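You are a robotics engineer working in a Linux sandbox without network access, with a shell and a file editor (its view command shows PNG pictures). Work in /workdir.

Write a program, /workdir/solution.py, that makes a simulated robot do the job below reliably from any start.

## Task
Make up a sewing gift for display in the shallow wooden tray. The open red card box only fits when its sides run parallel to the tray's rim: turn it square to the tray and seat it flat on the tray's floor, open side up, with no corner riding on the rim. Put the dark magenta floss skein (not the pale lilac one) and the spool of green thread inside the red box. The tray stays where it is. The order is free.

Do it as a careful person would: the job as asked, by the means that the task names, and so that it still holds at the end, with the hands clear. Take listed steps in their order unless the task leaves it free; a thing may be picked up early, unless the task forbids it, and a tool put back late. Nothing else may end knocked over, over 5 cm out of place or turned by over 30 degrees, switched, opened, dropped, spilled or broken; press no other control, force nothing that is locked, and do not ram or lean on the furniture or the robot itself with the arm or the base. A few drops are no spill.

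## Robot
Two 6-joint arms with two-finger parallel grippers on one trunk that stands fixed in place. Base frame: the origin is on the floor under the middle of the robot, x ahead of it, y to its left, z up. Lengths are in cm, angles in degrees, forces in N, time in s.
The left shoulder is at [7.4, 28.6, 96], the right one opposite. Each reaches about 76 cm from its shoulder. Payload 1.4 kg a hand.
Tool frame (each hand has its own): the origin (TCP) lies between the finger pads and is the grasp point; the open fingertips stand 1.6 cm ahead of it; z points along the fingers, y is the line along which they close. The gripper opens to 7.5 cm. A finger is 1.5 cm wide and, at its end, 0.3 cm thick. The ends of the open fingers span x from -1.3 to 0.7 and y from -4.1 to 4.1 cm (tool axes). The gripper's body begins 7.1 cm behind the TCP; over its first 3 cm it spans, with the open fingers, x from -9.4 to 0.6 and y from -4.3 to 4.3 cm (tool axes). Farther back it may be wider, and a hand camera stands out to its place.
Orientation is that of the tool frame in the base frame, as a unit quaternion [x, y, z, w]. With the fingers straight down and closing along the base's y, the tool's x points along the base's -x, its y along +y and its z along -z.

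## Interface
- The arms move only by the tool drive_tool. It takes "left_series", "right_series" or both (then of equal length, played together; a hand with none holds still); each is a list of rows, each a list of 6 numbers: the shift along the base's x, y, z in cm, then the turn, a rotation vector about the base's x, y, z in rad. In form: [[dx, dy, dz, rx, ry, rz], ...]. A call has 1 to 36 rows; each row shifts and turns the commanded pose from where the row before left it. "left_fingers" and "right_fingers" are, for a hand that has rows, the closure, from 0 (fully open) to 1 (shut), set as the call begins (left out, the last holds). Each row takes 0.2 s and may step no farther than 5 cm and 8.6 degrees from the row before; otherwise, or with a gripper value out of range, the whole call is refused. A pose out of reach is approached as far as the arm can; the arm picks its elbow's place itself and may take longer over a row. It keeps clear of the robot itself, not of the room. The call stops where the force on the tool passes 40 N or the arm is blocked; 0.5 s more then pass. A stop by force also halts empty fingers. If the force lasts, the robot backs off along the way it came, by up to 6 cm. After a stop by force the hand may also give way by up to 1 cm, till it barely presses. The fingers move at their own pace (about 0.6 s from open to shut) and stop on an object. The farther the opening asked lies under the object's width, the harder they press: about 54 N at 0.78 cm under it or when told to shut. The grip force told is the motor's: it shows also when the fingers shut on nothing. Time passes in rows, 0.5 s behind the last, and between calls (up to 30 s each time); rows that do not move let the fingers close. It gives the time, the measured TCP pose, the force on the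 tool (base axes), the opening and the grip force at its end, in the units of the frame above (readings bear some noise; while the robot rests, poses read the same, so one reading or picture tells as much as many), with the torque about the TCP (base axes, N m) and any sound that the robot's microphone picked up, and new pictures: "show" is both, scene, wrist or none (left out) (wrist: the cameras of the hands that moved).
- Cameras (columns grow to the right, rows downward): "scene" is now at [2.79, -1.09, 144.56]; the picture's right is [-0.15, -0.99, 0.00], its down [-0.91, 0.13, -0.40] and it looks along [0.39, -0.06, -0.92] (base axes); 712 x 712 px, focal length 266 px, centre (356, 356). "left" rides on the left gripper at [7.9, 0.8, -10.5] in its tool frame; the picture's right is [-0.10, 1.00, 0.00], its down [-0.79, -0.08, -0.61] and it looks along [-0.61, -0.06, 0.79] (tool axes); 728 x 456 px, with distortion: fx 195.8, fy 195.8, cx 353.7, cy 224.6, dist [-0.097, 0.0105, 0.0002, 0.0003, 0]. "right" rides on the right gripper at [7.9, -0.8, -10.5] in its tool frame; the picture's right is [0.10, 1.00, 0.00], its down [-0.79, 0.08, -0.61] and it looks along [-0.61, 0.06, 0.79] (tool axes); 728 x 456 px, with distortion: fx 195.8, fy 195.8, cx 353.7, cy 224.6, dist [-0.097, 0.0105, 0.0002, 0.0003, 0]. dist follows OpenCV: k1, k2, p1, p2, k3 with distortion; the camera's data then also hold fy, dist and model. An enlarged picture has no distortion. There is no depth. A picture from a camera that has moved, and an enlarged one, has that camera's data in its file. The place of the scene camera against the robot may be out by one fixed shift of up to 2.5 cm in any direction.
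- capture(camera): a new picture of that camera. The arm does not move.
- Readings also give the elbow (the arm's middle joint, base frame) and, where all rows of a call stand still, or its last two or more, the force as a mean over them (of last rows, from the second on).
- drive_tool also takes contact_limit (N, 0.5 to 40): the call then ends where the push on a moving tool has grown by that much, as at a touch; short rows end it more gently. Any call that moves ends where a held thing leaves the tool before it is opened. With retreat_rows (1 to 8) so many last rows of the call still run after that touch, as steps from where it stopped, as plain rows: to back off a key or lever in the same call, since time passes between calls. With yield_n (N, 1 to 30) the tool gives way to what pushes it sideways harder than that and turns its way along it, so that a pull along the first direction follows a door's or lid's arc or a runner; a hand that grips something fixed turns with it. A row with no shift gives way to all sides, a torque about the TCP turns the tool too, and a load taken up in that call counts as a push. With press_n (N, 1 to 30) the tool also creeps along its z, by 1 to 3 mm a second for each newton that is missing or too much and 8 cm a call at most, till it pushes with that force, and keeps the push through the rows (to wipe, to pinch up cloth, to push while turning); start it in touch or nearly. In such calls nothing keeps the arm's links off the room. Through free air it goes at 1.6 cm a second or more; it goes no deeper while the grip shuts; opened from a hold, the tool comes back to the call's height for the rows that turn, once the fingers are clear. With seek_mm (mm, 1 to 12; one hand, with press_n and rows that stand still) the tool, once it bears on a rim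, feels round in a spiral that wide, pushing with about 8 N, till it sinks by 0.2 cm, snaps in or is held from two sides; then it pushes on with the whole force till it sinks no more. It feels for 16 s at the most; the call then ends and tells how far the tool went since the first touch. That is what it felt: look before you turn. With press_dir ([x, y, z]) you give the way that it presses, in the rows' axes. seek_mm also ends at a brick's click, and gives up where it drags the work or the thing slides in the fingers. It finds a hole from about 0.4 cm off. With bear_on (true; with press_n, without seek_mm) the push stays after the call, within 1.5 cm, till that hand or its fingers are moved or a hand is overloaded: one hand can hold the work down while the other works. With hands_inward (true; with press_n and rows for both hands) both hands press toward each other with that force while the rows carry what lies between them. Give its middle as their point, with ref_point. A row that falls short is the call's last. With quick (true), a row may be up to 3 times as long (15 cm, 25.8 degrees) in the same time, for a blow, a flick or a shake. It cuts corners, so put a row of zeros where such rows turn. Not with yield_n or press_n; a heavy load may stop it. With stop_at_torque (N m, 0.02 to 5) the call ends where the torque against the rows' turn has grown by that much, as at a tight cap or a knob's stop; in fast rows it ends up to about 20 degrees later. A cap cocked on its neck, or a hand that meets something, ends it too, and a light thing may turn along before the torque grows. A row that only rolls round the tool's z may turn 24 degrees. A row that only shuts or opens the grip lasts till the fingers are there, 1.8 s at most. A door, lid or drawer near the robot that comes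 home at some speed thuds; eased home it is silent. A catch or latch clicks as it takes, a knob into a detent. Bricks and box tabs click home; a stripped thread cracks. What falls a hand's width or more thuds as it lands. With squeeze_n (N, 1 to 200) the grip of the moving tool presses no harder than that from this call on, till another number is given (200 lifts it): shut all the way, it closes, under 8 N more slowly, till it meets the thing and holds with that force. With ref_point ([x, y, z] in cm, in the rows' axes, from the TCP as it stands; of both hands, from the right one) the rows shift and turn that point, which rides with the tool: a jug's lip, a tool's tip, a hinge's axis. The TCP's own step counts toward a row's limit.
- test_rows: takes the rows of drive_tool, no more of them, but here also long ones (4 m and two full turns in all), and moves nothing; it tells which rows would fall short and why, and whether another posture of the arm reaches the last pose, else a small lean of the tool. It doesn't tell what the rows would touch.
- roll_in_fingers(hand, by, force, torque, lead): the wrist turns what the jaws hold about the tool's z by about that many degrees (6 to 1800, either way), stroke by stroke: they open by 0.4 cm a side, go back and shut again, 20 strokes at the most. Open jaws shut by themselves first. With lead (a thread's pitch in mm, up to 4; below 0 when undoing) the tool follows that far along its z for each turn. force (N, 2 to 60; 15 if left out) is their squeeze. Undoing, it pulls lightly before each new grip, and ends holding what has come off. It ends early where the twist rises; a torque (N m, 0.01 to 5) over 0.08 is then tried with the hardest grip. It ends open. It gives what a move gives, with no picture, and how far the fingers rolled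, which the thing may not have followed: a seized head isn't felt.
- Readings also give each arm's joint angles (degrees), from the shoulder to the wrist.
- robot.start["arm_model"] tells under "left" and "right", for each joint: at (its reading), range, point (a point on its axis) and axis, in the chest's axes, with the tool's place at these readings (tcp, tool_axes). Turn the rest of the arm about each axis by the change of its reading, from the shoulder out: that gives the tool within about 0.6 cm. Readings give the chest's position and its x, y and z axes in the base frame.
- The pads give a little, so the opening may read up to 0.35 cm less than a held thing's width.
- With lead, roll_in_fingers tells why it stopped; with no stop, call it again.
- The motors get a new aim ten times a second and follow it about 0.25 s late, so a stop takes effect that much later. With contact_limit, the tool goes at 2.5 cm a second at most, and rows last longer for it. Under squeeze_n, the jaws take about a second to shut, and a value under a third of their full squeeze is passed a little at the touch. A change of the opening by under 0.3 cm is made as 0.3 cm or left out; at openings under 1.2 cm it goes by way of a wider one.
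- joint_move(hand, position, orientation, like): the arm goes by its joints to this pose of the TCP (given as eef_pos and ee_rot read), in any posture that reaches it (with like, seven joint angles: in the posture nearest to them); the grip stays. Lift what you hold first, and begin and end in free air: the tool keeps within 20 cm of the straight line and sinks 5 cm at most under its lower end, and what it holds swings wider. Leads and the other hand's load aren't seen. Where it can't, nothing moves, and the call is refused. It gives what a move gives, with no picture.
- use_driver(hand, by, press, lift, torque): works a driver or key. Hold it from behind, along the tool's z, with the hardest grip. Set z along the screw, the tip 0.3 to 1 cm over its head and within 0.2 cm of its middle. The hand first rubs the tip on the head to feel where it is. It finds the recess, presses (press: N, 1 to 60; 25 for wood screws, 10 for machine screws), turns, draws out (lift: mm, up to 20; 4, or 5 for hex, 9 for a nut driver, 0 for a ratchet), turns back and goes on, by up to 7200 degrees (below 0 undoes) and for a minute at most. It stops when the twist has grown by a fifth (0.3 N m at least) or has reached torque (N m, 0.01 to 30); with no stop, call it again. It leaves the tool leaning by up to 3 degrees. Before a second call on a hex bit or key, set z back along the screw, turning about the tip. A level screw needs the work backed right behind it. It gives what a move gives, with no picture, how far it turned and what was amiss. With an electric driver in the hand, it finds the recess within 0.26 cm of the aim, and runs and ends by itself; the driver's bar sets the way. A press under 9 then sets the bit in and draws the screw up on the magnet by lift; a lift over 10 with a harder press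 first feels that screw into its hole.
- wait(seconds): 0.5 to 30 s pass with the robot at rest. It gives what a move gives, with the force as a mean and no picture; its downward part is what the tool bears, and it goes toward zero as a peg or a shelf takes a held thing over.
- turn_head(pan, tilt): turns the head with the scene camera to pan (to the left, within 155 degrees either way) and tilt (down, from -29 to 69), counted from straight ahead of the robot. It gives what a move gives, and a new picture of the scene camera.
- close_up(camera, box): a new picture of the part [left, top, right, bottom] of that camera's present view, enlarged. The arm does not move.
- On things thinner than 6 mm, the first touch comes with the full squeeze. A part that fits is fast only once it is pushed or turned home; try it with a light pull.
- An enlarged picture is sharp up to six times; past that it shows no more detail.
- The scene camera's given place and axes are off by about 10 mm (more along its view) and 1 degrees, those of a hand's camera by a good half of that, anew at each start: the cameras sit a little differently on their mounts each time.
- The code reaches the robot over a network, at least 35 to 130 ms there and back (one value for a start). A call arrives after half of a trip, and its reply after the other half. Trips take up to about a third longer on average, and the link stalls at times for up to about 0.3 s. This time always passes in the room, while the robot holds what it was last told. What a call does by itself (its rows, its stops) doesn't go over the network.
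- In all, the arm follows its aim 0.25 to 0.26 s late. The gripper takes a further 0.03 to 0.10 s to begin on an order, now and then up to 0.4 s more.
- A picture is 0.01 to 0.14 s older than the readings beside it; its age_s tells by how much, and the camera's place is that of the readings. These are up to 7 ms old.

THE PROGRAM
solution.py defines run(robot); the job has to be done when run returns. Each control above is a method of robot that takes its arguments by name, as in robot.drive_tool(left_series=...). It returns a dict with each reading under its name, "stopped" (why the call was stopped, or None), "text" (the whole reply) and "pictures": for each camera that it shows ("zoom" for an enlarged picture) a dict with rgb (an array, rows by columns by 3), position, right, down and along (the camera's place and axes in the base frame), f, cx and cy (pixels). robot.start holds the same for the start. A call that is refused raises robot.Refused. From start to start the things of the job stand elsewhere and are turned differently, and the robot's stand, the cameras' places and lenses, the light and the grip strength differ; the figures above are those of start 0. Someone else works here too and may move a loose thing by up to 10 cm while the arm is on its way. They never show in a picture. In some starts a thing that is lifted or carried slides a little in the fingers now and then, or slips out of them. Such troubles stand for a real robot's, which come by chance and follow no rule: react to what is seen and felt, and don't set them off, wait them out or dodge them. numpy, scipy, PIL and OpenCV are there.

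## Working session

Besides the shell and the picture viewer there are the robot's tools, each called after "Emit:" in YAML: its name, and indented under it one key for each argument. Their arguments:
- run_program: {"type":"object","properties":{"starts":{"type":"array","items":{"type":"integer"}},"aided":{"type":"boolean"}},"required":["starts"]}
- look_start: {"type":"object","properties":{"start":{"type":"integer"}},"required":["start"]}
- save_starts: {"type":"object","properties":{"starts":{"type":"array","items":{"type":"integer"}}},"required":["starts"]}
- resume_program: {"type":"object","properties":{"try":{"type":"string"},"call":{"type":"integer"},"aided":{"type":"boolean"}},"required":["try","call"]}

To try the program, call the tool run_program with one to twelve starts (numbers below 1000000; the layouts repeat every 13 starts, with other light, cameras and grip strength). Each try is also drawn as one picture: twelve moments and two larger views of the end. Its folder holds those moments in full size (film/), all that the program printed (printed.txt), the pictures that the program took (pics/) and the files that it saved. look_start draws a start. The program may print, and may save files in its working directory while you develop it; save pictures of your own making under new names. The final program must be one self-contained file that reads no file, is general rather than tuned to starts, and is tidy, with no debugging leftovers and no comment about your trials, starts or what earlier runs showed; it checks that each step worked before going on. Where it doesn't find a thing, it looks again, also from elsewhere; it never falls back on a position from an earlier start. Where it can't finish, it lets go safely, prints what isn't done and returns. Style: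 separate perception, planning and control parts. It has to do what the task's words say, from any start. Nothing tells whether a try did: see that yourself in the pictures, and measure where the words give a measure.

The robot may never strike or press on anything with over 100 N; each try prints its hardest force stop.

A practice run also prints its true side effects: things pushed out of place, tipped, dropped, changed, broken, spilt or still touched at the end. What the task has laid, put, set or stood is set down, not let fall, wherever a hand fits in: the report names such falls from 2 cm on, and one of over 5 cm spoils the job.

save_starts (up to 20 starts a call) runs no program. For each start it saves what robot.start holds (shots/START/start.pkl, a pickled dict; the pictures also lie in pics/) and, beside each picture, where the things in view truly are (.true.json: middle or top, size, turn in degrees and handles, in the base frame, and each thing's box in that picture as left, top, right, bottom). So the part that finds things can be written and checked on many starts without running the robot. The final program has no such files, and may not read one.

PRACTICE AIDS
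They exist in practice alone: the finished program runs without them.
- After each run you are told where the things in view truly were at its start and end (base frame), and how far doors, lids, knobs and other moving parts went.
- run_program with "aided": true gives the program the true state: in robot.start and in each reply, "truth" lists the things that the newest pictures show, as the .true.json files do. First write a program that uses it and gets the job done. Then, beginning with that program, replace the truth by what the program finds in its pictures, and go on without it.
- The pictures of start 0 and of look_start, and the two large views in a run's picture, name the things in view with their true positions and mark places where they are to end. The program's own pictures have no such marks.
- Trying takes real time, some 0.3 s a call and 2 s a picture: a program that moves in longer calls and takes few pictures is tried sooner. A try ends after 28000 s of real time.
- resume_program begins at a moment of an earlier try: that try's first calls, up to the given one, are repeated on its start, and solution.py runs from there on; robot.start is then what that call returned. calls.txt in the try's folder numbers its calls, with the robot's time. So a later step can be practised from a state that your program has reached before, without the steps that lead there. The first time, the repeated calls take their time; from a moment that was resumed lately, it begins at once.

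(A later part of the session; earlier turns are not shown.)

```bash
cd /workdir; cat dev/p5_plan.py
```

```text
# ----------------------------------------------------------------------------
# Planning: grips and goals
# ----------------------------------------------------------------------------

@dataclass
class Plan:
    """Which hand takes a thing, the tool's pose in the thing's frame, and the thing's poses at its goal."""
    hand: object
    grip: np.ndarray
    stages: np.ndarray
    cost: float
    final: bool = True  # or else the goal is a stop on the way

    @property
    def goal(self):
        return self.stages[-1]


def all_but(*names):
    return [name for name in SURFACES if name not in names]


def hand_spheres(openings):
    """Centres and radii of spheres that cover the fingers at these openings, the gripper's body and the camera."""
    along, across = np.array([-0.39, 0, -0.92]), np.array([0.92, 0, -0.39])
    fingers = [FINGER_END + back * along + edge * (0.45 + 0.18 * back) * across + [0, side * (opening / 2 + 0.2), 0]
               for back, edge, side, opening in product((0.3, 1.4, 2.6, 4.0, 5.5), (-1, 0, 1), (-1, 1), openings)]
    body = [(x, y, -9.3) for x, y in product((-1.6, -7.2), (-2.1, 2.1))] + [HAND_CAMERA]
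    return np.array(fingers + body), np.array([0.3] * len(fingers) + [3.0] * len(body))


def shortfall(value, least, ample):
    """A cost that is nil from `ample` up, rises to four at `least` and is infinite below."""
    return np.where(value < least, np.inf, 4 * (np.maximum(ample - value, 0) / (ample - least)) ** 2)


def strain(hand, tools, openings, obstacles, bench):
    """How ill tool poses suit a hand, by its reach and by its distance from the obstacles."""
    room = np.minimum(hand.room(tools), hand.room(raised(tools, HOVER)))
    cost = 2 * shortfall(room, 0.6, 3.5)
    centres, radii = hand_spheres(openings)
    within = np.isfinite(cost)
    points = centres @ np.swapaxes(tools[within][:, :3, :3], 1, 2) + tools[within][:, None, :3, 3]
    gap = (cKDTree(obstacles).query(points, distance_upper_bound=5)[0] - radii).min(1, initial=9)
    height = (points[..., 2] - radii)[:, radii > 1].min(1, initial=bench + 9) - bench
    cost[within] += 4 * shortfall(gap, 0.1, 1.3) + shortfall(height, 1.2, 3.5)
    return cost


def grip_at(end, facing, tilt, roll=0.0):
    """The tool's pose that has the fingers' ends at this point."""
    return tool_pose(end, facing, tilt, roll) @ shift(*-FINGER_END)


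def resting(name, pose):
    """The level frame under a thing, with x along it if it lies."""
    if name == "spool" and is_lying(pose):
        middle = carry(pose, [0, 0, SPOOL_HEIGHT / 2])
        return shift(*middle[:2], middle[2] - SPOOL_RADIUS) @ turn(z=heading(pose @ turn(y=-90)))
    return pose


def attitude(name, pose):
    """A thing's pose in a level frame that it can rest on."""
    return inverse(resting(name, pose)) @ pose


def list_grips(name, scene):
    """The ways to take a thing, as tool poses in its frame, and how little each is liked."""
    pose, tilts = scene.poses[name], np.arange(5, 36, 5)
    if name == "box":
        options = [(grip_at((end * (BOX[0] - BOX_WALL) / 2, along, BOX[2] - BOX_BITE), facing, tilt),
                    (along / 4) ** 2 + ((tilt - 20) / 12) ** 2)
                   for end, facing, along, tilt in product((-1, 1), (-90, 90), range(-4, 5, 2), tilts)]
    elif name == "skein":
        bites, rolls = SKEIN_BITES if scene.propped(name) else (0,), range(-30, 31, 10)
        options = [(grip_at((along, 0, -bite), facing, tilt, roll),
                    (along / 2) ** 2 + 5 * (bites[0] - bite) + ((tilt - 20) / 12) ** 2 + (roll / 12) ** 2)
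                   for facing, along, bite, tilt, roll in product((0, 180), SKEIN_GRIPS, bites, tilts, rolls)]
    elif is_lying(pose):
        options = [(grip_at((0, 0, 0.4), facing, tilt, roll), ((tilt - 20) / 12) ** 2 + (roll / 12) ** 2)
                   for facing, tilt, roll in product((0, 180), tilts, range(-20, 21, 10))]
    else:
        options = [(grip_at((0, 0, SPOOL_BITE), facing, tilt), ((tilt - 20) / 12) ** 2)
                   for facing, tilt in product(range(0, 360, 15), tilts)]
    grips, costs = map(np.array, zip(*options))
    return inverse(pose) @ resting(name, pose) @ grips, costs


def entering(low, angle, gap, rise):
    """The box's pose against its seat while it goes in, tipped about its long bottom edge on side `low`.

    That edge is `rise` above the tray's floor, and the wall over it stands `gap` off the rim.
    """
    leaning = max(TRAY[2] - TRAY_FLOOR - rise, 0) * np.tan(np.radians(angle))
    edge = TRAY[1] / 2 - TRAY_WALL - gap - leaning
    return shift(0, low * edge, rise) @ turn(x=-low * angle) @ shift(y=-low * BOX[1] / 2)


def diagonals(box):
    """The four ways in which the skein fits on the box's floor."""
    return [box @ shift(z=BOX_WALL) @ turn(z=angle) for angle in (DIAGONAL, -DIAGONAL, 180 + DIAGONAL, 180 - DIAGONAL)]


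def free_spots(scene):
    """The roomiest spot in each quarter of the box's floor, beside the skein or the place kept for it."""
    box = scene.poses["box"]
    skein = scene.poses["skein"] if scene.in_box("skein") else diagonals(box)[0]
    taken = cKDTree(np.vstack([SURFACES["box"], carry(inverse(box) @ skein, SURFACES["skein"])])[:, :2])
    quarter = np.array(list(product(np.arange(0, BOX[0] / 2, 0.25), np.arange(0, BOX[1] / 2, 0.25))))
    spots = [quarter * signs for signs in product((-1, 1), (-1, 1))]
    free = [taken.query(points)[0] for points in spots]
    return [box @ shift(*points[room.argmax()], BOX_WALL)
            for points, room in zip(spots, free) if room.max() > SPOOL_RADIUS + 1.2]


def list_goals(name, scene):
    """Where the task wants a thing: for each choice its poses on the way in, the last being final."""
    if name == "box":
        seats = [scene.poses["tray"] @ shift(z=TRAY_FLOOR) @ turn(z=angle) for angle in (0, 180)]
        return np.array([[seat @ entering(low, TIPPING, 1.0, 0.7), seat] for seat, low in product(seats, (-1, 1))])
    if name == "skein":
        axis = shift(z=SKEIN_HEIGHT / 2)
        return np.array([[pose @ axis @ turn(x=roll) @ inverse(axis)]
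                         for pose, roll in product(diagonals(scene.poses["box"]), (0, -10, 10, -20, 20))])
    return np.array([[spot @ turn(z=angle) @ attitude(name, scene.poses[name])]
                     for spot, angle in product(free_spots(scene), range(0, 360, 15))])


def list_stops(name, scene, hands):
    """Free places on the bench near to both arms, as goals. They lie amid the things, so the bench is under them."""
    hull = cv2.convexHull(scene.surface(SURFACES)[:, :2].astype(np.float32))
    others = cKDTree(scene.surface(all_but(name))[:, :2])
    spots = [np.array([x, y, scene.bench]) for x, y in product(*(np.arange(*span, 3.0) for span in WORK_AREA))
             if cv2.pointPolygonTest(hull, (x, y), True) > 4]
    spots = [spot for spot in spots if others.query(spot[:2])[0] > SURFACES[name][:, 1].max() + 2
             and not any(scene.within(other, spot) for other in {"tray", "box"} - {name})]
    spots.sort(key=lambda spot: max(np.linalg.norm(spot - hand.arm.points[0]) for hand in hands))
    stops = [shift(*spot) @ turn(z=angle) @ attitude(name, scene.poses[name])
             for spot, angle in product(spots, range(0, 360, 45))]
    return np.array([[stop] for stop in stops if others.query(carry(stop, SURFACES[name])[:, :2])[0].min() > 2][:40])


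def easiest(name, scene, hands, goals, goal_costs, obstacles):
    """The easiest hand and grip for taking a thing to one of the goals, among the obstacles there."""
    pose, plans = scene.poses[name], [Plan(None, None, None, np.inf)]
    if not np.isfinite(goal_costs).any():
        return plans[0]
    swings = np.array([step_of(goal[-1] @ inverse(pose))[3:] for goal in goals])
    goal_costs = goal_costs + np.sum((swings / [20, 20, 120]) ** 2, 1)
    grips, liking = list_grips(name, scene)
    take, leave = OPENINGS[name]
    around = scene.surface(all_but(name))
    for hand in hands:
        picking = liking + strain(hand, pose @ grips, np.linspace(0.3, take, 5), around, scene.bench)
        best = np.argsort(picking)[:150]
        placing = strain(hand, goals[:, :, None] @ grips[best], [leave], obstacles, scene.bench).max(1)
        costs = goal_costs[:, None] + placing + picking[best]
        goal, grip = np.unravel_index(costs.argmin(), costs.shape)
        plans.append(Plan(hand, grips[best[grip]], goals[goal], costs.min()))
    return min(plans, key=lambda plan: plan.cost)


def plan_direct(name, scene, hands):
    """The easiest move of a thing to its place."""
    goals, loose = list_goals(name, scene), all_but(name, "box", "tray")
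    near = cKDTree(scene.surface([] if name == "box" else loose))
    gaps = np.array([near.query(carry(goal[-1], SURFACES[name]))[0].min() for goal in goals])
    obstacles = scene.surface(loose if name == "box" else all_but(name))
    return easiest(name, scene, hands, goals, shortfall(gaps, 0.3, 1.2), obstacles)


def plan_move(name, scene, takers, hands):
    """A move by one of the takers: to the thing's place, or else to a stop from which any hand gets it there."""
    plan = plan_direct(name, scene, takers)
    if not np.isfinite(plan.cost):
        stops = list_stops(name, scene, hands)
        onward = [plan_direct(name, replace(scene, poses={**scene.poses, name: stop}), hands).cost for stop, in stops]
        plan = replace(easiest(name, scene, takers, stops, onward, scene.surface(all_but(name))), final=False)
    if not np.isfinite(plan.cost):
        raise Trouble(f"no hand can take the {name} to its place")
    return plan


def vantage(hand, point):
    """A pose within reach, high over the bench, from which the hand's camera has a free view of a point."""
    tilts = np.arange(0, 61, 5)
    poses = np.array([tool_pose(point, hand.arm.swivel(point), tilt) @ shift(-2.5, 0, -distance)
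                      for tilt, distance in zip(tilts, VANTAGE / np.cos(np.radians(tilts)))])
    return poses[np.argmax(np.minimum(hand.room(poses), 3) - np.abs(tilts - 15) / 50)]


def carrying_height(name, scene, start, end):
    """How high a thing's origin has to be for it to pass over all that lies near its way."""
    way = cKDTree(np.linspace(start[:2, 3], end[:2, 3], 40))
    points = scene.surface(all_but(name))
    near = way.query(points[:, :2])[0] < np.linalg.norm(SURFACES[name][:, :2], axis=1).max() + 3
    droop = max(start[2, 3] - carry(start, SURFACES[name])[:, 2].min(), SKEIN_TAIL * (name == "skein"))
    return max(points[near, 2].max(initial=scene.bench) + droop, start[2, 3], end[2, 3]) + HEADROOM[name]
```

```bash
cd /workdir; cat dev/p6_control.py
```

```text
# ----------------------------------------------------------------------------
# Control: the cameras and the hands
# ----------------------------------------------------------------------------

class Camera:
    def __init__(self, robot, name):
        self.robot, self.name = robot, name

    def look(self):
        return View(self.robot.capture(camera=self.name)["pictures"][self.name])

    def close_up(self, middle, half):
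        box = [float(edge) for edge in (*(middle - half), *(middle + half))]
        return View(self.robot.close_up(camera=self.name, box=box)["pictures"]["zoom"])

    def zoom(self, plain, point, reach):
        """An enlarged view of what lies within reach of a point in the camera's present view."""
        half = reach * plain.focal[0] / np.linalg.norm(point - plain.pose[:3, 3])
        if half > plain.size.min() / 2:
            return copy(plain)
        view = self.close_up(np.clip(plain.pixels(point), half, plain.size - half), half)
        view.pose = plain.pose @ inverse(plain.told) @ view.told
        return view


class Head(Camera):
    def __init__(self, robot):
        super().__init__(robot, "scene")
        self.last = None
        robot.turn_head(pan=0, tilt=HEAD_TILT)

    def survey(self):
        scene = survey(self.look(), self.zoom, self.last)
        self.last = scene or self.last
        return scene


class Hand(Camera):
    """An arm with its gripper and camera.

    Its readings are off by a shift in the world and by a bend in the wrist. These two
    errors are learnt anew whenever its camera sights a thing of known pose.
    """

    def __init__(self, robot, side):
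        super().__init__(robot, side)
        self.outward = 1 if side == "left" else -1
        self.arm = Arm(robot.start["arm_model"][side], np.array(robot.start["chest position"]))
        self.errors = np.eye(4), np.eye(4)
        self.camera_error = np.eye(4)
        self.trail = np.zeros(6)  # how far each joint is taken to trail its command
        self.held = None          # the pose of the held thing in the tool frame
        self.taken = None         # the reading at which it was taken
        self.note(robot.start)

    def note(self, reply):
        self.reading = shift(*reply[f"{self.name}_eef_pos"])
        self.reading[:3, :3] = Rotation.from_quat(reply[f"{self.name}_ee_rot"]).as_matrix()
        self.opening = reply[f"{self.name}_gripper_width"]
        self.borne = reply[f"{self.name}_contact_force"][2]

    def bend(self, readings):
        """The wrist's error in the tool frame; it does not roll with the tool."""
        roll = self.arm.roll(readings)
        return inverse(roll) @ self.errors[1] @ roll

    def as_true(self, reading):
        return self.errors[0] @ reading @ self.bend(reading)

    def as_read(self, poses):
        readings = shifted = inverse(self.errors[0]) @ poses
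        for _ in range(2):
            readings = shifted @ inverse(self.bend(readings))
        return readings

    @property
    def pose(self):
        return self.as_true(self.reading)

    def room(self, poses):
        return self.arm.room(self.as_read(poses))

    def look(self):
        view = super().look()
        view.pose = self.pose @ self.camera_error @ inverse(self.reading) @ view.told
        return view

    def learn(self, view, correction):
        """Take it that the hand, and its view with it, truly lies where the correction moves it."""
        tool, roll, bend = correction @ self.pose, self.arm.roll(self.reading), np.eye(4)
        bend[:3, :3] = self.reading[:3, :3].T @ tool[:3, :3]
        self.errors = shift(*(tool - self.reading)[:3, 3]), roll @ bend @ inverse(roll)
        view.pose = correction @ view.pose

    def find_camera(self):
        """Measure where the camera sits by the fingertips, seen against several parts of the bench."""
        tips = View(self.robot.start["pictures"][self.name]).pixels(carry(self.reading, FINGER_CORNER))
        views = []
        for x, y in ((42, 30), (38, 42), (38, 52), (34, 38), (42, 20)):
            self.go(tool_pose((x, self.outward * y, 92)), opening=FULL_OPENING)
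            views.append(self.close_up(tips, np.array([100, 55])))
            told = inverse(self.reading) @ views[-1].told
            found = camera_from_fingers(views, told, self.opening) if len(views) >= 3 else None
            if found is not None:
                self.camera_error = found @ inverse(told)
                return

    def drive(self, rows, opening=None, **options):
        if opening is not None:
            options[f"{self.name}_fingers"] = 1 - opening / FULL_OPENING
        for first in range(0, len(rows), 36):
            try:
                reply = self.robot.drive_tool(**{f"{self.name}_series": rows[first:first + 36]}, **options)
            except self.robot.Refused as refusal:
                raise Trouble(f"a move of the {self.name} hand was refused: {refusal}") from refusal
            self.note(reply)
            if reply["stopped"]:
                self.trail = np.zeros(6)
                raise Trouble(f"the {self.name} hand was stopped: {reply['stopped']}")

    def go(self, reading, pace=3.0, **options):
        """Move till the readings show a pose, and tell how far each joint fell short.

        A first row takes up the friction of the joints that turn back.
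        """
        path = self.arm.path(self.reading, reading, pace)
        angles = self.arm.solve(path)[0]
        turns = wrap(np.diff(angles, axis=0))
        lead = np.clip(self.trail + 8 * turns.sum(0), -FRICTION, FRICTION) - self.trail
        for step in (lead, *turns):
            self.trail = np.clip(self.trail + step, -FRICTION, FRICTION)
        rows = [row(self.reading, self.arm.turned(self.reading, lead)), *map(row, path, path[1:]), STILL]
        self.drive(rows, **options)
        return wrap(angles[-1] - self.arm.solve(self.reading)[0])

    def move(self, pose, pace=3.0, **options):
        return self.go(self.as_read(pose), pace, **options)

    def relax(self, short):
        """Take back what the joints fell short, so that a blocked hand stops pushing and does not spring."""
        self.drive([row(self.reading, self.arm.turned(self.reading, -short / 4))] * 4 + [STILL])

    def place(self, pose, within=0.2):
        """Move gently, and then make up for what the soft joints fall short."""
        short = np.zeros(6)
        for _ in range(3):
            miss = step_of(inverse(self.pose) @ pose)
            if np.linalg.norm(miss[:3]) < within and np.linalg.norm(miss[3:]) < 4 * within:
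                return
            short += self.move(pose, 0.6, contact_limit=GUARD)
        missed = np.linalg.norm((self.pose - pose)[:3, 3])
        wound_up = np.linalg.norm((self.arm.turned(self.reading, short) - self.reading)[:3, 3])
        if missed > 0.25 and wound_up > 0.8:
            self.relax(short)
        if missed > 1.5:
            raise Trouble(f"the {self.name} hand does not get where it should")

    def touch_down(self, pose, beyond=0.8):
        """Sink on to a pose in short steps till something bears the hand, at most `beyond` below it."""
        short, stalls = np.zeros(6), 0
        if self.pose[2, 3] > pose[2, 3] + 1.2:
            short += self.move(raised(pose, 0.7), 0.5, contact_limit=GUARD)
        while self.pose[2, 3] > pose[2, 3] - beyond + 0.2:
            before = self.pose[2, 3]
            short += self.move(raised(pose, before - 0.5 - pose[2, 3]), 0.25, contact_limit=GUARD)
            stalls = stalls + 1 if self.pose[2, 3] > before - 0.2 else 0
            if stalls and (self.borne > 3.0 or stalls > 3):
                return self.relax(short)

    def set_fingers(self, opening, **options):
        self.drive([STILL] * 6, opening, **options)

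    def park(self):
        """Stand aside, out of the head camera's way."""
        with suppress(Trouble):
            self.go(tool_pose((30, 43 * self.outward, 98), -40 * self.outward, 35), opening=FULL_OPENING)


# ----------------------------------------------------------------------------
# Control: keeping the hand and the things in sight
# ----------------------------------------------------------------------------

def check_unmoved(name, seen, known, distance=3.0):
    change = step_of(inverse(known) @ seen)
    if np.linalg.norm(change[:3]) > distance or (name != "spool" and abs(change[5]) > 10):
        raise Trouble(f"the {name} is no longer where it was")


def take_bearings(hand, scene):
    """Learn the hand's errors, however large, from a look down on the box."""
    box = scene.poses["box"]
    hand.move(vantage(hand, box[:3, 3]))
    seen, view = find_box(hand.look(), hand.zoom)
    if seen is not None:
        seen = seen @ turn(z=180 * (seen[:3, 0] @ box[:3, 0] < 0))
        fit = settle_box(view, seen, seen @ inverse(box) @ scene.poses["tray"])
    if seen is None or not fit.good(35, 0.6):
        raise Trouble(f"the {hand.name} hand's camera does not show the box")
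    check_unmoved("box", fit.pose, box, 7.0)
    hand.learn(view, box @ inverse(fit.pose))


def sight_box(hand, scene):
    """Learn the hand's errors from a close look at the box, which must be where it was."""
    view, box = hand.look(), scene.poses["box"]
    fit = best_fit([fit_box(view, box, [2, 2, 0.7, 1.5, 1.5, 5], search, scene.poses["tray"]) for search in (10, 35)])
    if not (fit.good(35, 0.5) or fit.good(22, 0.65)):
        raise Trouble("the box does not show where it was")
    check_unmoved("box", fit.pose, box)
    hand.learn(view, box @ inverse(fit.pose))
    return view


def sight_tray(hand, scene):
    """Learn the hand's errors from a look at the empty tray."""
    view, tray = hand.look(), scene.poses["tray"]
    for spread in ((0,), (-1.5, 0, 1.5)):
        fit = best_fit([fit_tray(view, tray @ shift(x, y), [0.6, 0.6, 0.5, 1, 1, 1], None, scene.poses["box"])
                        for x, y in product(spread, spread)])
        if fit.good(50, 0.7):
            break
    if not fit.good(35, 0.55):
        raise Trouble("the tray does not show where it was")
    hand.learn(view, tray @ inverse(fit.pose))


def sight_skein(hand, scene):
    """Take a second view of a skein that may be propped up, since one does not tell how it slopes."""
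    hand.move(vantage(hand, scene.poses["skein"][:3, 3]))
    seen = find_skein(hand.look(), scene)
    if seen is not None:
        scene.poses["skein"] = seen


def see_loose(name, view, guess):
    """The pose of the skein or the spool that rests near a guess."""
    seen = (track_skein if name == "skein" else track_spool)(view, guess)
    if seen is None:
        raise Trouble(f"the {name} does not show where it was")
    check_unmoved(name, seen, guess)
    return seen


def pinches(hand, box):
    """Whether the fingers' ends are on an end wall of a box with this pose."""
    x, y, z = np.abs(carry(inverse(box) @ hand.pose, FINGER_END))
    return abs(x - BOX[0] / 2) < 1.5 and y < BOX[1] / 2 + 0.5 and z < BOX[2] + 0.5


def see_held(name, hand, view, tray=None):
    """Measure anew how the thing sits in the fingers."""
    guess = hand.pose @ hand.held
    if name == "box":
        fit = track_box(view, guess, tray)
        seen = fit.pose if fit.good(25, 0.55) and pinches(hand, fit.pose) else None
    elif name == "skein":
        seen = track_skein(view, guess)
    else:
        fit = fit_outline(view, spool_outline, guess, [0.5, 0.5, 0.5, 0.1, 0.1, 0.1], 12)
        seen = fit.pose if fit.good(10, 0.3) else None
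    if hand.opening < LEAST_WIDTH[name] or (seen is None and name == "box"):
        raise Trouble(f"the {name} is not in the hand as it should be")
    if seen is not None:
        hand.held = inverse(hand.pose) @ seen


def see_box_over_tray(hand, scene):
    """Measure the held box and, as far as it shows, the tray under it; the tray's fit is returned."""
    view = hand.look()
    see_held("box", hand, view, scene.poses["tray"])
    scene.poses["box"] = hand.pose @ hand.held
    fit = fit_tray(view, scene.poses["tray"], [0.7, 0.7, 0.05, 0.15, 0.15, 1.5], None, scene.poses["box"])
    if fit.good(15, 0.5):
        scene.poses["tray"] = fit.pose
    return fit


# ----------------------------------------------------------------------------
# Control: the steps
# ----------------------------------------------------------------------------

def take(name, plan, scene):
    """Come down on a thing, looking at it at every stage, and shut the fingers on it."""
    hand, pose, propped = plan.hand, scene.poses[name], scene.propped(name)
    hand.move(raised(pose @ plan.grip, HOVER + 2), opening=OPENINGS[name][0])
    for height in (4.0, 2.0 if name == "skein" else 0.0, None):
        if name == "box":
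            sight_box(hand, scene)
        else:
            pose = scene.poses[name] = see_loose(name, hand.look(), pose)
        if height is not None:
            hand.place(raised(pose @ plan.grip, height))
    if name == "skein" and not propped:
        hand.touch_down(pose @ plan.grip, 1.3)
        if abs(hand.pose[2, 1]) > 0.08:  # in a rolled hand, the lower finger rises off the bench as it closes
            hand.set_fingers(SKEIN_SNUG)
            hand.touch_down(hand.pose, 1.0)
        pose = raised(pose, (hand.pose - pose @ plan.grip)[2, 3])
    else:
        hand.place(pose @ plan.grip)
    hand.held, hand.taken = inverse(hand.pose) @ pose, hand.reading
    hand.set_fingers(0.0, squeeze_n=SQUEEZE[name])
    if hand.opening < LEAST_WIDTH[name]:
        raise Trouble(f"the fingers missed the {name}")


def bring(name, plan, scene, goal, errors=None):
    """Lift the held thing, see that it came along, and carry it level to above its goal."""
    hand = plan.hand
    start = hand.pose @ hand.held
    height = carrying_height(name, scene, start, goal)
    hand.place(raised(start, height - start[2, 3]) @ inverse(hand.held), 0.4)
    see_held(name, hand, hand.look())
    hand.errors = errors or hand.errors
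    hand.move(raised(goal, height - goal[2, 3]) @ inverse(hand.held), 1.5)


def let_go(name, hand):
    hand.held = None
    hand.set_fingers(OPENINGS[name][1], squeeze_n=200)


def still_holds(name, hand):
    """Whether the thing is still between the fingers; the box's wall is too thin to be felt there."""
    if name != "box":
        return hand.opening >= LEAST_WIDTH[name]
    fit = track_box(hand.look(), hand.pose @ hand.held)
    return not fit.good(25, 0.55) or pinches(hand, fit.pose)


def put_back(name, hand, scene):
    """Set what the hand still holds down where it was taken."""
    origin = hand.as_true(hand.taken)
    if np.linalg.norm((hand.pose - origin)[:2, 3]) > 2:
        height = max(hand.pose[2, 3], scene.bench + SPOOL_HEIGHT + 2 + (origin[2, 3] - scene.bench))
        hand.move(raised(hand.pose, height - hand.pose[2, 3]), 0.7)
        hand.move(raised(origin, height - origin[2, 3]), 1.5)
    hand.touch_down(origin)


def withdraw(name, hand, scene):
    """Leave the hand empty and parked, whatever state a step has left it in."""
    if hand.held is not None:
        with suppress(Trouble):
            if still_holds(name, hand):
                put_back(name, hand, scene)
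        with suppress(Trouble):
            let_go(name, hand)
    if hand.pose[2, 3] < scene.bench + 10:
        with suppress(Trouble):
            hand.move(raised(hand.pose, scene.bench + 12 - hand.pose[2, 3]), 0.8)
    hand.park()


def seat_box(plan, scene):
    """Put one long edge of the box into the tray, slide it up to the rim and lower the other edge."""
    hand = plan.hand
    seat = inverse(scene.poses["tray"]) @ plan.goal @ shift(x=-0.3 * np.sign(plan.grip[0, 3]))
    low = np.sign((inverse(plan.goal) @ plan.stages[0])[1, 2])
    at_box, at_tray = hand.errors, None
    if not scene.within("tray", scene.poses["box"][:3, 3], 4.0):
        grip = plan.goal @ plan.grip
        for pose in (vantage(hand, plan.goal[:3, 3]), raised(grip, HOVER + 3), raised(grip, HOVER - 1)):
            hand.move(pose)
            sight_tray(hand, scene)
        hand.move(raised(hand.pose, 4))
        at_tray, hand.errors = hand.errors, at_box
    take("box", plan, scene)
    bring("box", plan, scene, plan.goal @ shift(y=-low), at_tray)
    if see_box_over_tray(hand, scene).share < 0.3:
        raise Trouble("the tray does not show under the box")

    def target(angle, gap, rise):
        return scene.poses["tray"] @ seat @ entering(low, angle, gap, rise) @ inverse(hand.held)

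    for push in (0.0, 0.2, 0.4):
        for slant in ((TIPPING, 1.0, 2.8), (TIPPING, 0.8, 0.7), (TIPPING, 0.1, 0.7),
                      (6, -push, 0.6), (3, 0.1 - push, 0.5)):
            hand.place(target(*slant), 0.12)
            see_box_over_tray(hand, scene)
        hand.touch_down(target(0, 0.1, 0))
        see_box_over_tray(hand, scene)
        if scene.seated(1.0):
            return let_go("box", hand)
        hand.place(raised(hand.pose, 2.5), 0.4)
        see_box_over_tray(hand, scene)
    raise Trouble("the box does not go down into the tray")


def put_in_box(name, plan, scene):
    hand = plan.hand
    take(name, plan, scene)
    bring(name, plan, scene, plan.goal)
    for height in (BOX[2] + 0.7, 1.8):
        see_held(name, hand, sight_box(hand, scene))
        hand.place(raised(plan.goal, height) @ inverse(hand.held))
    hand.touch_down(plan.goal @ inverse(hand.held))
    let_go(name, hand)


def set_aside(name, plan, scene):
    """Set a thing down at a stop on the bench."""
    hand = plan.hand
    take(name, plan, scene)
    bring(name, plan, scene, plan.goal)
    see_held(name, hand, hand.look())
    hand.touch_down(raised(plan.goal, 0.5) @ inverse(hand.held), 2.5)
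    let_go(name, hand)


def look_round(head, hands):
    """Survey the bench by the head, and look for what that misses from over the bench with each hand."""
    scene = head.survey() or head.survey()
    for hand, y in product(hands, (12, 38)):
        if scene and len(scene.poses) == len(SURFACES):
            break
        with suppress(Trouble):
            if scene:
                take_bearings(hand, scene)
            hand.move(tool_pose((44, y * hand.outward, 100), 0, 20))
            scene = scene or survey(hand.look(), hand.zoom)
            if scene:
                find_loose(hand.look(), scene)
        hand.park()
    return scene


def move_thing(name, scene, hands):
    """One go at taking a thing to its place; the hand ends empty and parked."""
    hand = plan_move(name, scene, hands, hands).hand
    try:
        take_bearings(hand, scene)
        if name == "skein" and scene.by_rim(name):
            sight_skein(hand, scene)
        plan = plan_move(name, scene, [hand], hands)
        if not plan.final:
            set_aside(name, plan, scene)
        elif name == "box":
            seat_box(plan, scene)
        else:
            put_in_box(name, plan, scene)
    finally:
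        withdraw(name, hand, scene)


def run(robot):
    head, hands = Head(robot), [Hand(robot, side) for side in ("left", "right")]
    for hand in hands:
        with suppress(Trouble):
            hand.find_camera()
        hand.park()
    goes = Counter()
    while True:
        scene = look_round(head, hands)
        if scene is None:
            print("Not done: the red box or the wooden tray was not found.")
            return
        unfinished = scene.unfinished()
        name = next((name for name in unfinished if name in scene.poses and goes[name] < GOES), None)
        if name is None:
            break
        goes[name] += 1
        try:
            move_thing(name, scene, hands)
        except Trouble as trouble:
            print(f"Trouble with the {name}: {trouble}. Looking again.")
    for name in unfinished:
        print(f"Not done: {TASKS[name]}" + ("." if name in scene.poses else "; it was not found."))
    if not unfinished:
        print("Done: the box is seated in the tray, with the skein and the spool in it.")
```

```bash
cd /workdir; cat dev/t36.py; echo ------; cat dev/harness.py; echo ------; cat dev/inject.py; echo -----; cat dev/force.py; echo ----; cat dev/t42.py
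```

```text
import os; os.environ['OMP_NUM_THREADS']='1'
import sys,pickle,numpy as np,time,re,glob,importlib.util
sys.path.insert(0,'/workdir/dev')
from replay import *
import sol as S
sp=importlib.util.spec_from_file_location('old',glob.glob('/workdir/tmp/dev_backup_*/sol.py')[0]); O=importlib.util.module_from_spec(sp); sys.modules["old"]=O; sp.loader.exec_module(O)
from multiprocessing import Pool
def one(run):
    R=Replay(load(run),0); out=[]
    for line in open(run+'/trace.txt'):
        if not line.startswith('scene '): continue
        bench=float(line.split()[1]); poses={k:S.nudge(np.array(v.split(),float)) for k,v in re.findall(r'(\w+)\[([-\d. ]+)\]',line)}
        todo=re.findall(r"'(\w+)'",line)
        if not todo or todo[0] not in poses: continue
        res=[]
        for M in (O,S):
            t0=time.time()
            try:
                hs=[M.Hand(R,s) for s in ('left','right')]; p=M.plan_move(todo[0],M.Scene(bench,np.eye(4),poses),*([hs] if M is O else [hs,hs]))
                res.append((p.hand.name[0],p.cost,p.grip,p.goal,time.time()-t0,p.hand.room(poses[todo[0]]@p.grip),p.hand.room(p.goal@p.grip)))
            except M.Trouble: res.append(None)
        a,b=res
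        if a is None or b is None: out.append('%s %s %s %s'%(run,todo[0],a is None,b is None)); continue
        d=S.step_of(S.inverse(a[2])@b[2]); g=S.step_of(S.inverse(a[3])@b[3])
        same=np.abs(np.r_[d,g]).max()<.01
        out.append('%s %s %s%s cost %.1f %.1f t %.1f %s'%(run[5:],todo[0],a[0],b[0],a[1],b[1],b[4],'same' if same else 'DIFF grip %s goal %s room %.1f %.1f -> %.1f %.1f'%(d.round(),g.round(),a[5],a[6],b[5],b[6])))
    return out
if __name__=='__main__':
    res=sum(Pool(2).map(one,sorted(glob.glob('runs/01[12]_*'))),[])
    print(len(res),sum('same' in r for r in res),max(float(r.split(' t ')[1].split()[0]) for r in res if ' t ' in r))
    print('\n'.join(r for r in res if 'same' not in r))
------


# ---- practice harness ----
import sys, pickle as _pk, traceback as _tb, time as _time, builtins as _bi
np.set_printoptions(precision=2, suppress=True, linewidth=220)
_run = run
_lines = []


def print(*a):
    t = ' '.join(map(str, a))
    _lines.append(t)
    if t.startswith(('TROUBLE', 'Trouble', 'Done', 'Not done', 'Traceback')):
        _bi.print(t[:400] if not t.startswith('Traceback') else t)


class _Log:
    def __init__(s, robot):
        s.r, s.Refused, s.log, s.n = robot, robot.Refused, [], 0
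        s.start = robot.start
        s.keep('start', {}, robot.start)

    def keep(s, name, args, r):
        e = {k: v for k, v in r.items() if k != 'pictures'}
        e['pictures'] = {k: {**p, 'rgb': cv2.imencode('.png', p['rgb'])[1]} for k, p in (r.get('pictures') or {}).items()}
        s.log.append((name, args, e))

    def __getattr__(s, name):
        def call(**a):
            r = getattr(s.r, name)(**a)
            s.n += 1
            s.keep(name, a, r)
            if name == 'drive_tool':
                h = 'left' if 'left_series' in a else 'right'
                t = np.sum(a[h + '_series'][1:] or [STILL], 0)
                print('      #%d t%.0f %s d%s r%s -> %s F%s w%.2f %s' % (s.n, r['clock'], h[0], t[:3], np.degrees(t[3:]).round(1), np.array(r[h + '_eef_pos']), np.array(r[h + '_contact_force']), r[h + '_gripper_width'], r['stopped'] or ''))
            else:
                print('      #%d %s %s' % (s.n, name, a.get('camera', '')))
            return r
        return call


def _after(name, tell):
    f = globals()[name]

    def g(*a, **k):
        r = f(*a, **k)
        try:
            print(tell(r, *a, **k))
        except Exception as e:
            print('   (%s: %r)' % (name, e))
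        return r
    globals()[name] = g


_after('look_round', lambda s, *a: 'scene %.2f %s %s' % (s.bench, ' '.join('%s%s' % (k, step_of(v)) for k, v in s.poses.items()), s.unfinished()))
_after('plan_move', lambda p, name, *a: 'plan %s %s %.1f %s' % (name, p.hand.name, p.cost, step_of(p.grip)))
_after('take_bearings', lambda r, h, s: 'errors %s %s %s cam %s' % (h.name, h.errors[0][:3, 3], step_of(h.errors[1])[3:], h.camera_error[:3, 3]))
_after('see_held', lambda r, name, h, *a: '   held %s %s at %s' % (name, step_of(h.held), step_of(h.pose @ h.held)))
_after('see_box_over_tray', lambda f, *a: '   tray fit %d %.2f %s' % (f.matched, f.share, step_of(f.pose)))
_relax = Hand.relax
Hand.relax = lambda s, short: (print('   relax', short, sys._getframe(1).f_code.co_name), _relax(s, short))[1]
_after('still_holds', lambda r, *a: '   still holds %s' % r)


def run(robot):
    log = _Log(robot)
    try:
        _run(log)
    except Exception:
        print(_tb.format_exc())
    print('cpu', _time.process_time())
    open('trace.txt', 'w').write('\n'.join(_lines) + '\n')
    _pk.dump(log.log, open('log.pkl', 'wb'))
------


# ---- practice: let a carried thing fall once ----
_inj = {}
_bring = bring


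def bring(name, *a, **k):
    if _inj.get('name') == name and 'armed' not in _inj:
        _inj['armed'] = True
    return _bring(name, *a, **k)


_getattr = _Log.__getattr__


def _injecting(s, name):
    call = _getattr(s, name)
    if not _inj:
        dice = np.random.default_rng(int(abs(s.start['left_eef_pos'][0] * 1e4 + s.start['right_eef_pos'][1] * 1e2)))
        _inj.update(name=dice.choice(_NAMES), part=dice.uniform(*_PART))
        _bi.print('inject', _inj)
    if name != 'drive_tool':
        return call

    def drive(**a):
        h = 'left' if 'left_series' in a else 'right'
        rows = a[h + '_series']
        if _inj.get('armed') and 'contact_limit' not in a and np.linalg.norm(np.sum(rows, 0)[:2]) > 3:
            _inj['armed'] = False
            call(**{**a, h + '_series': rows[:max(1, int(len(rows) * _inj['part']))]})
            call(**{h + '_series': [STILL] * 5, h + '_fingers': 1 - {'box': 3, 'skein': 3.5, 'spool': 5}[_inj['name']] / 7.5})
            r = call(**{h + '_series': [STILL] * 4, h + '_fingers': 1.0})
            return {**r, 'stopped': 'the held thing left the tool'}
        return call(**a)
    return drive


_Log.__getattr__ = _injecting
_NAMES, _PART = ['skein', 'skein', 'skein', 'skein'], (0.55, 0.85)
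-----


# ---- practice: only the skein, with a rolled grip ----
_list_grips, _forced = list_grips, []


def list_grips(name, scene):
    grips, costs = _list_grips(name, scene)
    if not _forced:
        _forced.append(np.random.default_rng(int(scene.bench * 1e4)).choice([20, 30]))
        _bi.print('roll', _forced)
    rolls = np.abs(np.degrees(np.arcsin(grips[:, 2, 1])))
    tilts = np.degrees(np.arcsin(np.abs(grips[:, 0, 2])))
    return grips, costs + 30 * (np.abs(rolls - _forced[0]) > 4) + 10 * (tilts < 29)


Scene.unfinished = lambda s: [] if s.in_box('skein') else ['skein']
GOES = 2
----
import os; os.environ['OMP_NUM_THREADS']='1'
import sys,pickle,numpy as np,time
sys.path.insert(0,'/workdir/dev')
from replay import *
import sol as S
from scipy.spatial import cKDTree
from multiprocessing import Pool
R=Replay(load('runs/020_start101'),0); hands=[S.Hand(R,s) for s in ('left','right')]
def one(seed):
    g=np.random.default_rng(seed); U=g.uniform; m=1 if seed%4 else -1
    while True:
        P={'tray':(U(42,60),U(-3,12)),'box':(U(41,56),U(-35,-21)),'skein':(U(43,66),U(22,38)),'spool':(U(35,56),U(-19,10))}
        k=g.choice(['box','skein','spool','','']); a=U(0,6.28); d=U(4,10)
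        if k: P[k]=(P[k][0]+d*np.cos(a),P[k][1]+d*np.sin(a))
        poses={n:S.shift(x,m*y,76)@S.turn(z=U(0,360) if n!='spool' else 0) for n,(x,y) in P.items()}
        pts={n:S.carry(p,S.SURFACES[n])[:,:2] for n,p in poses.items()}; sc=S.Scene(76,np.eye(4),poses)
        ok=all(cKDTree(pts[a]).query(pts[b])[0].min()>2.5 for a in pts for b in pts if a<b) and not sc.within('tray',poses['spool'][:3,3]) and not sc.within('box',poses['spool'][:3,3]) and min(p[:,0].min() for p in pts.values())>32
        if ok: break
    out=[]; desc=' '.join('%s(%.0f,%.0f,%.0f)'%(n,p[0,3],p[1,3],S.heading(p)) for n,p in poses.items())
    for n in ('box','skein','spool'):
        try:
            p=S.plan_move(n,sc,hands,hands); sc.poses[n]=p.goal; out.append(p.cost)
            if not p.final:
                desc+=' STOP %s %s %s'%(n,p.hand.name,S.step_of(p.goal)[[0,1,5]].round()); p=S.plan_move(n,sc,hands,hands); sc.poses[n]=p.goal; out[-1]+=100; assert p.final
        except S.Trouble as e: out.append(np.inf); break
    return seed,k,out,desc
if __name__=='__main__':
    res=Pool(2).map(one,eval(sys.argv[1]))
    bad=[r for r in res if max(r[2])>12]; print(len(res),'layouts; infeasible',sum(np.isinf(max(r[2])) for r in res),'costly',len(bad))
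    for r in bad: print(r[0],r[1],np.round(r[2],1),r[3])
```

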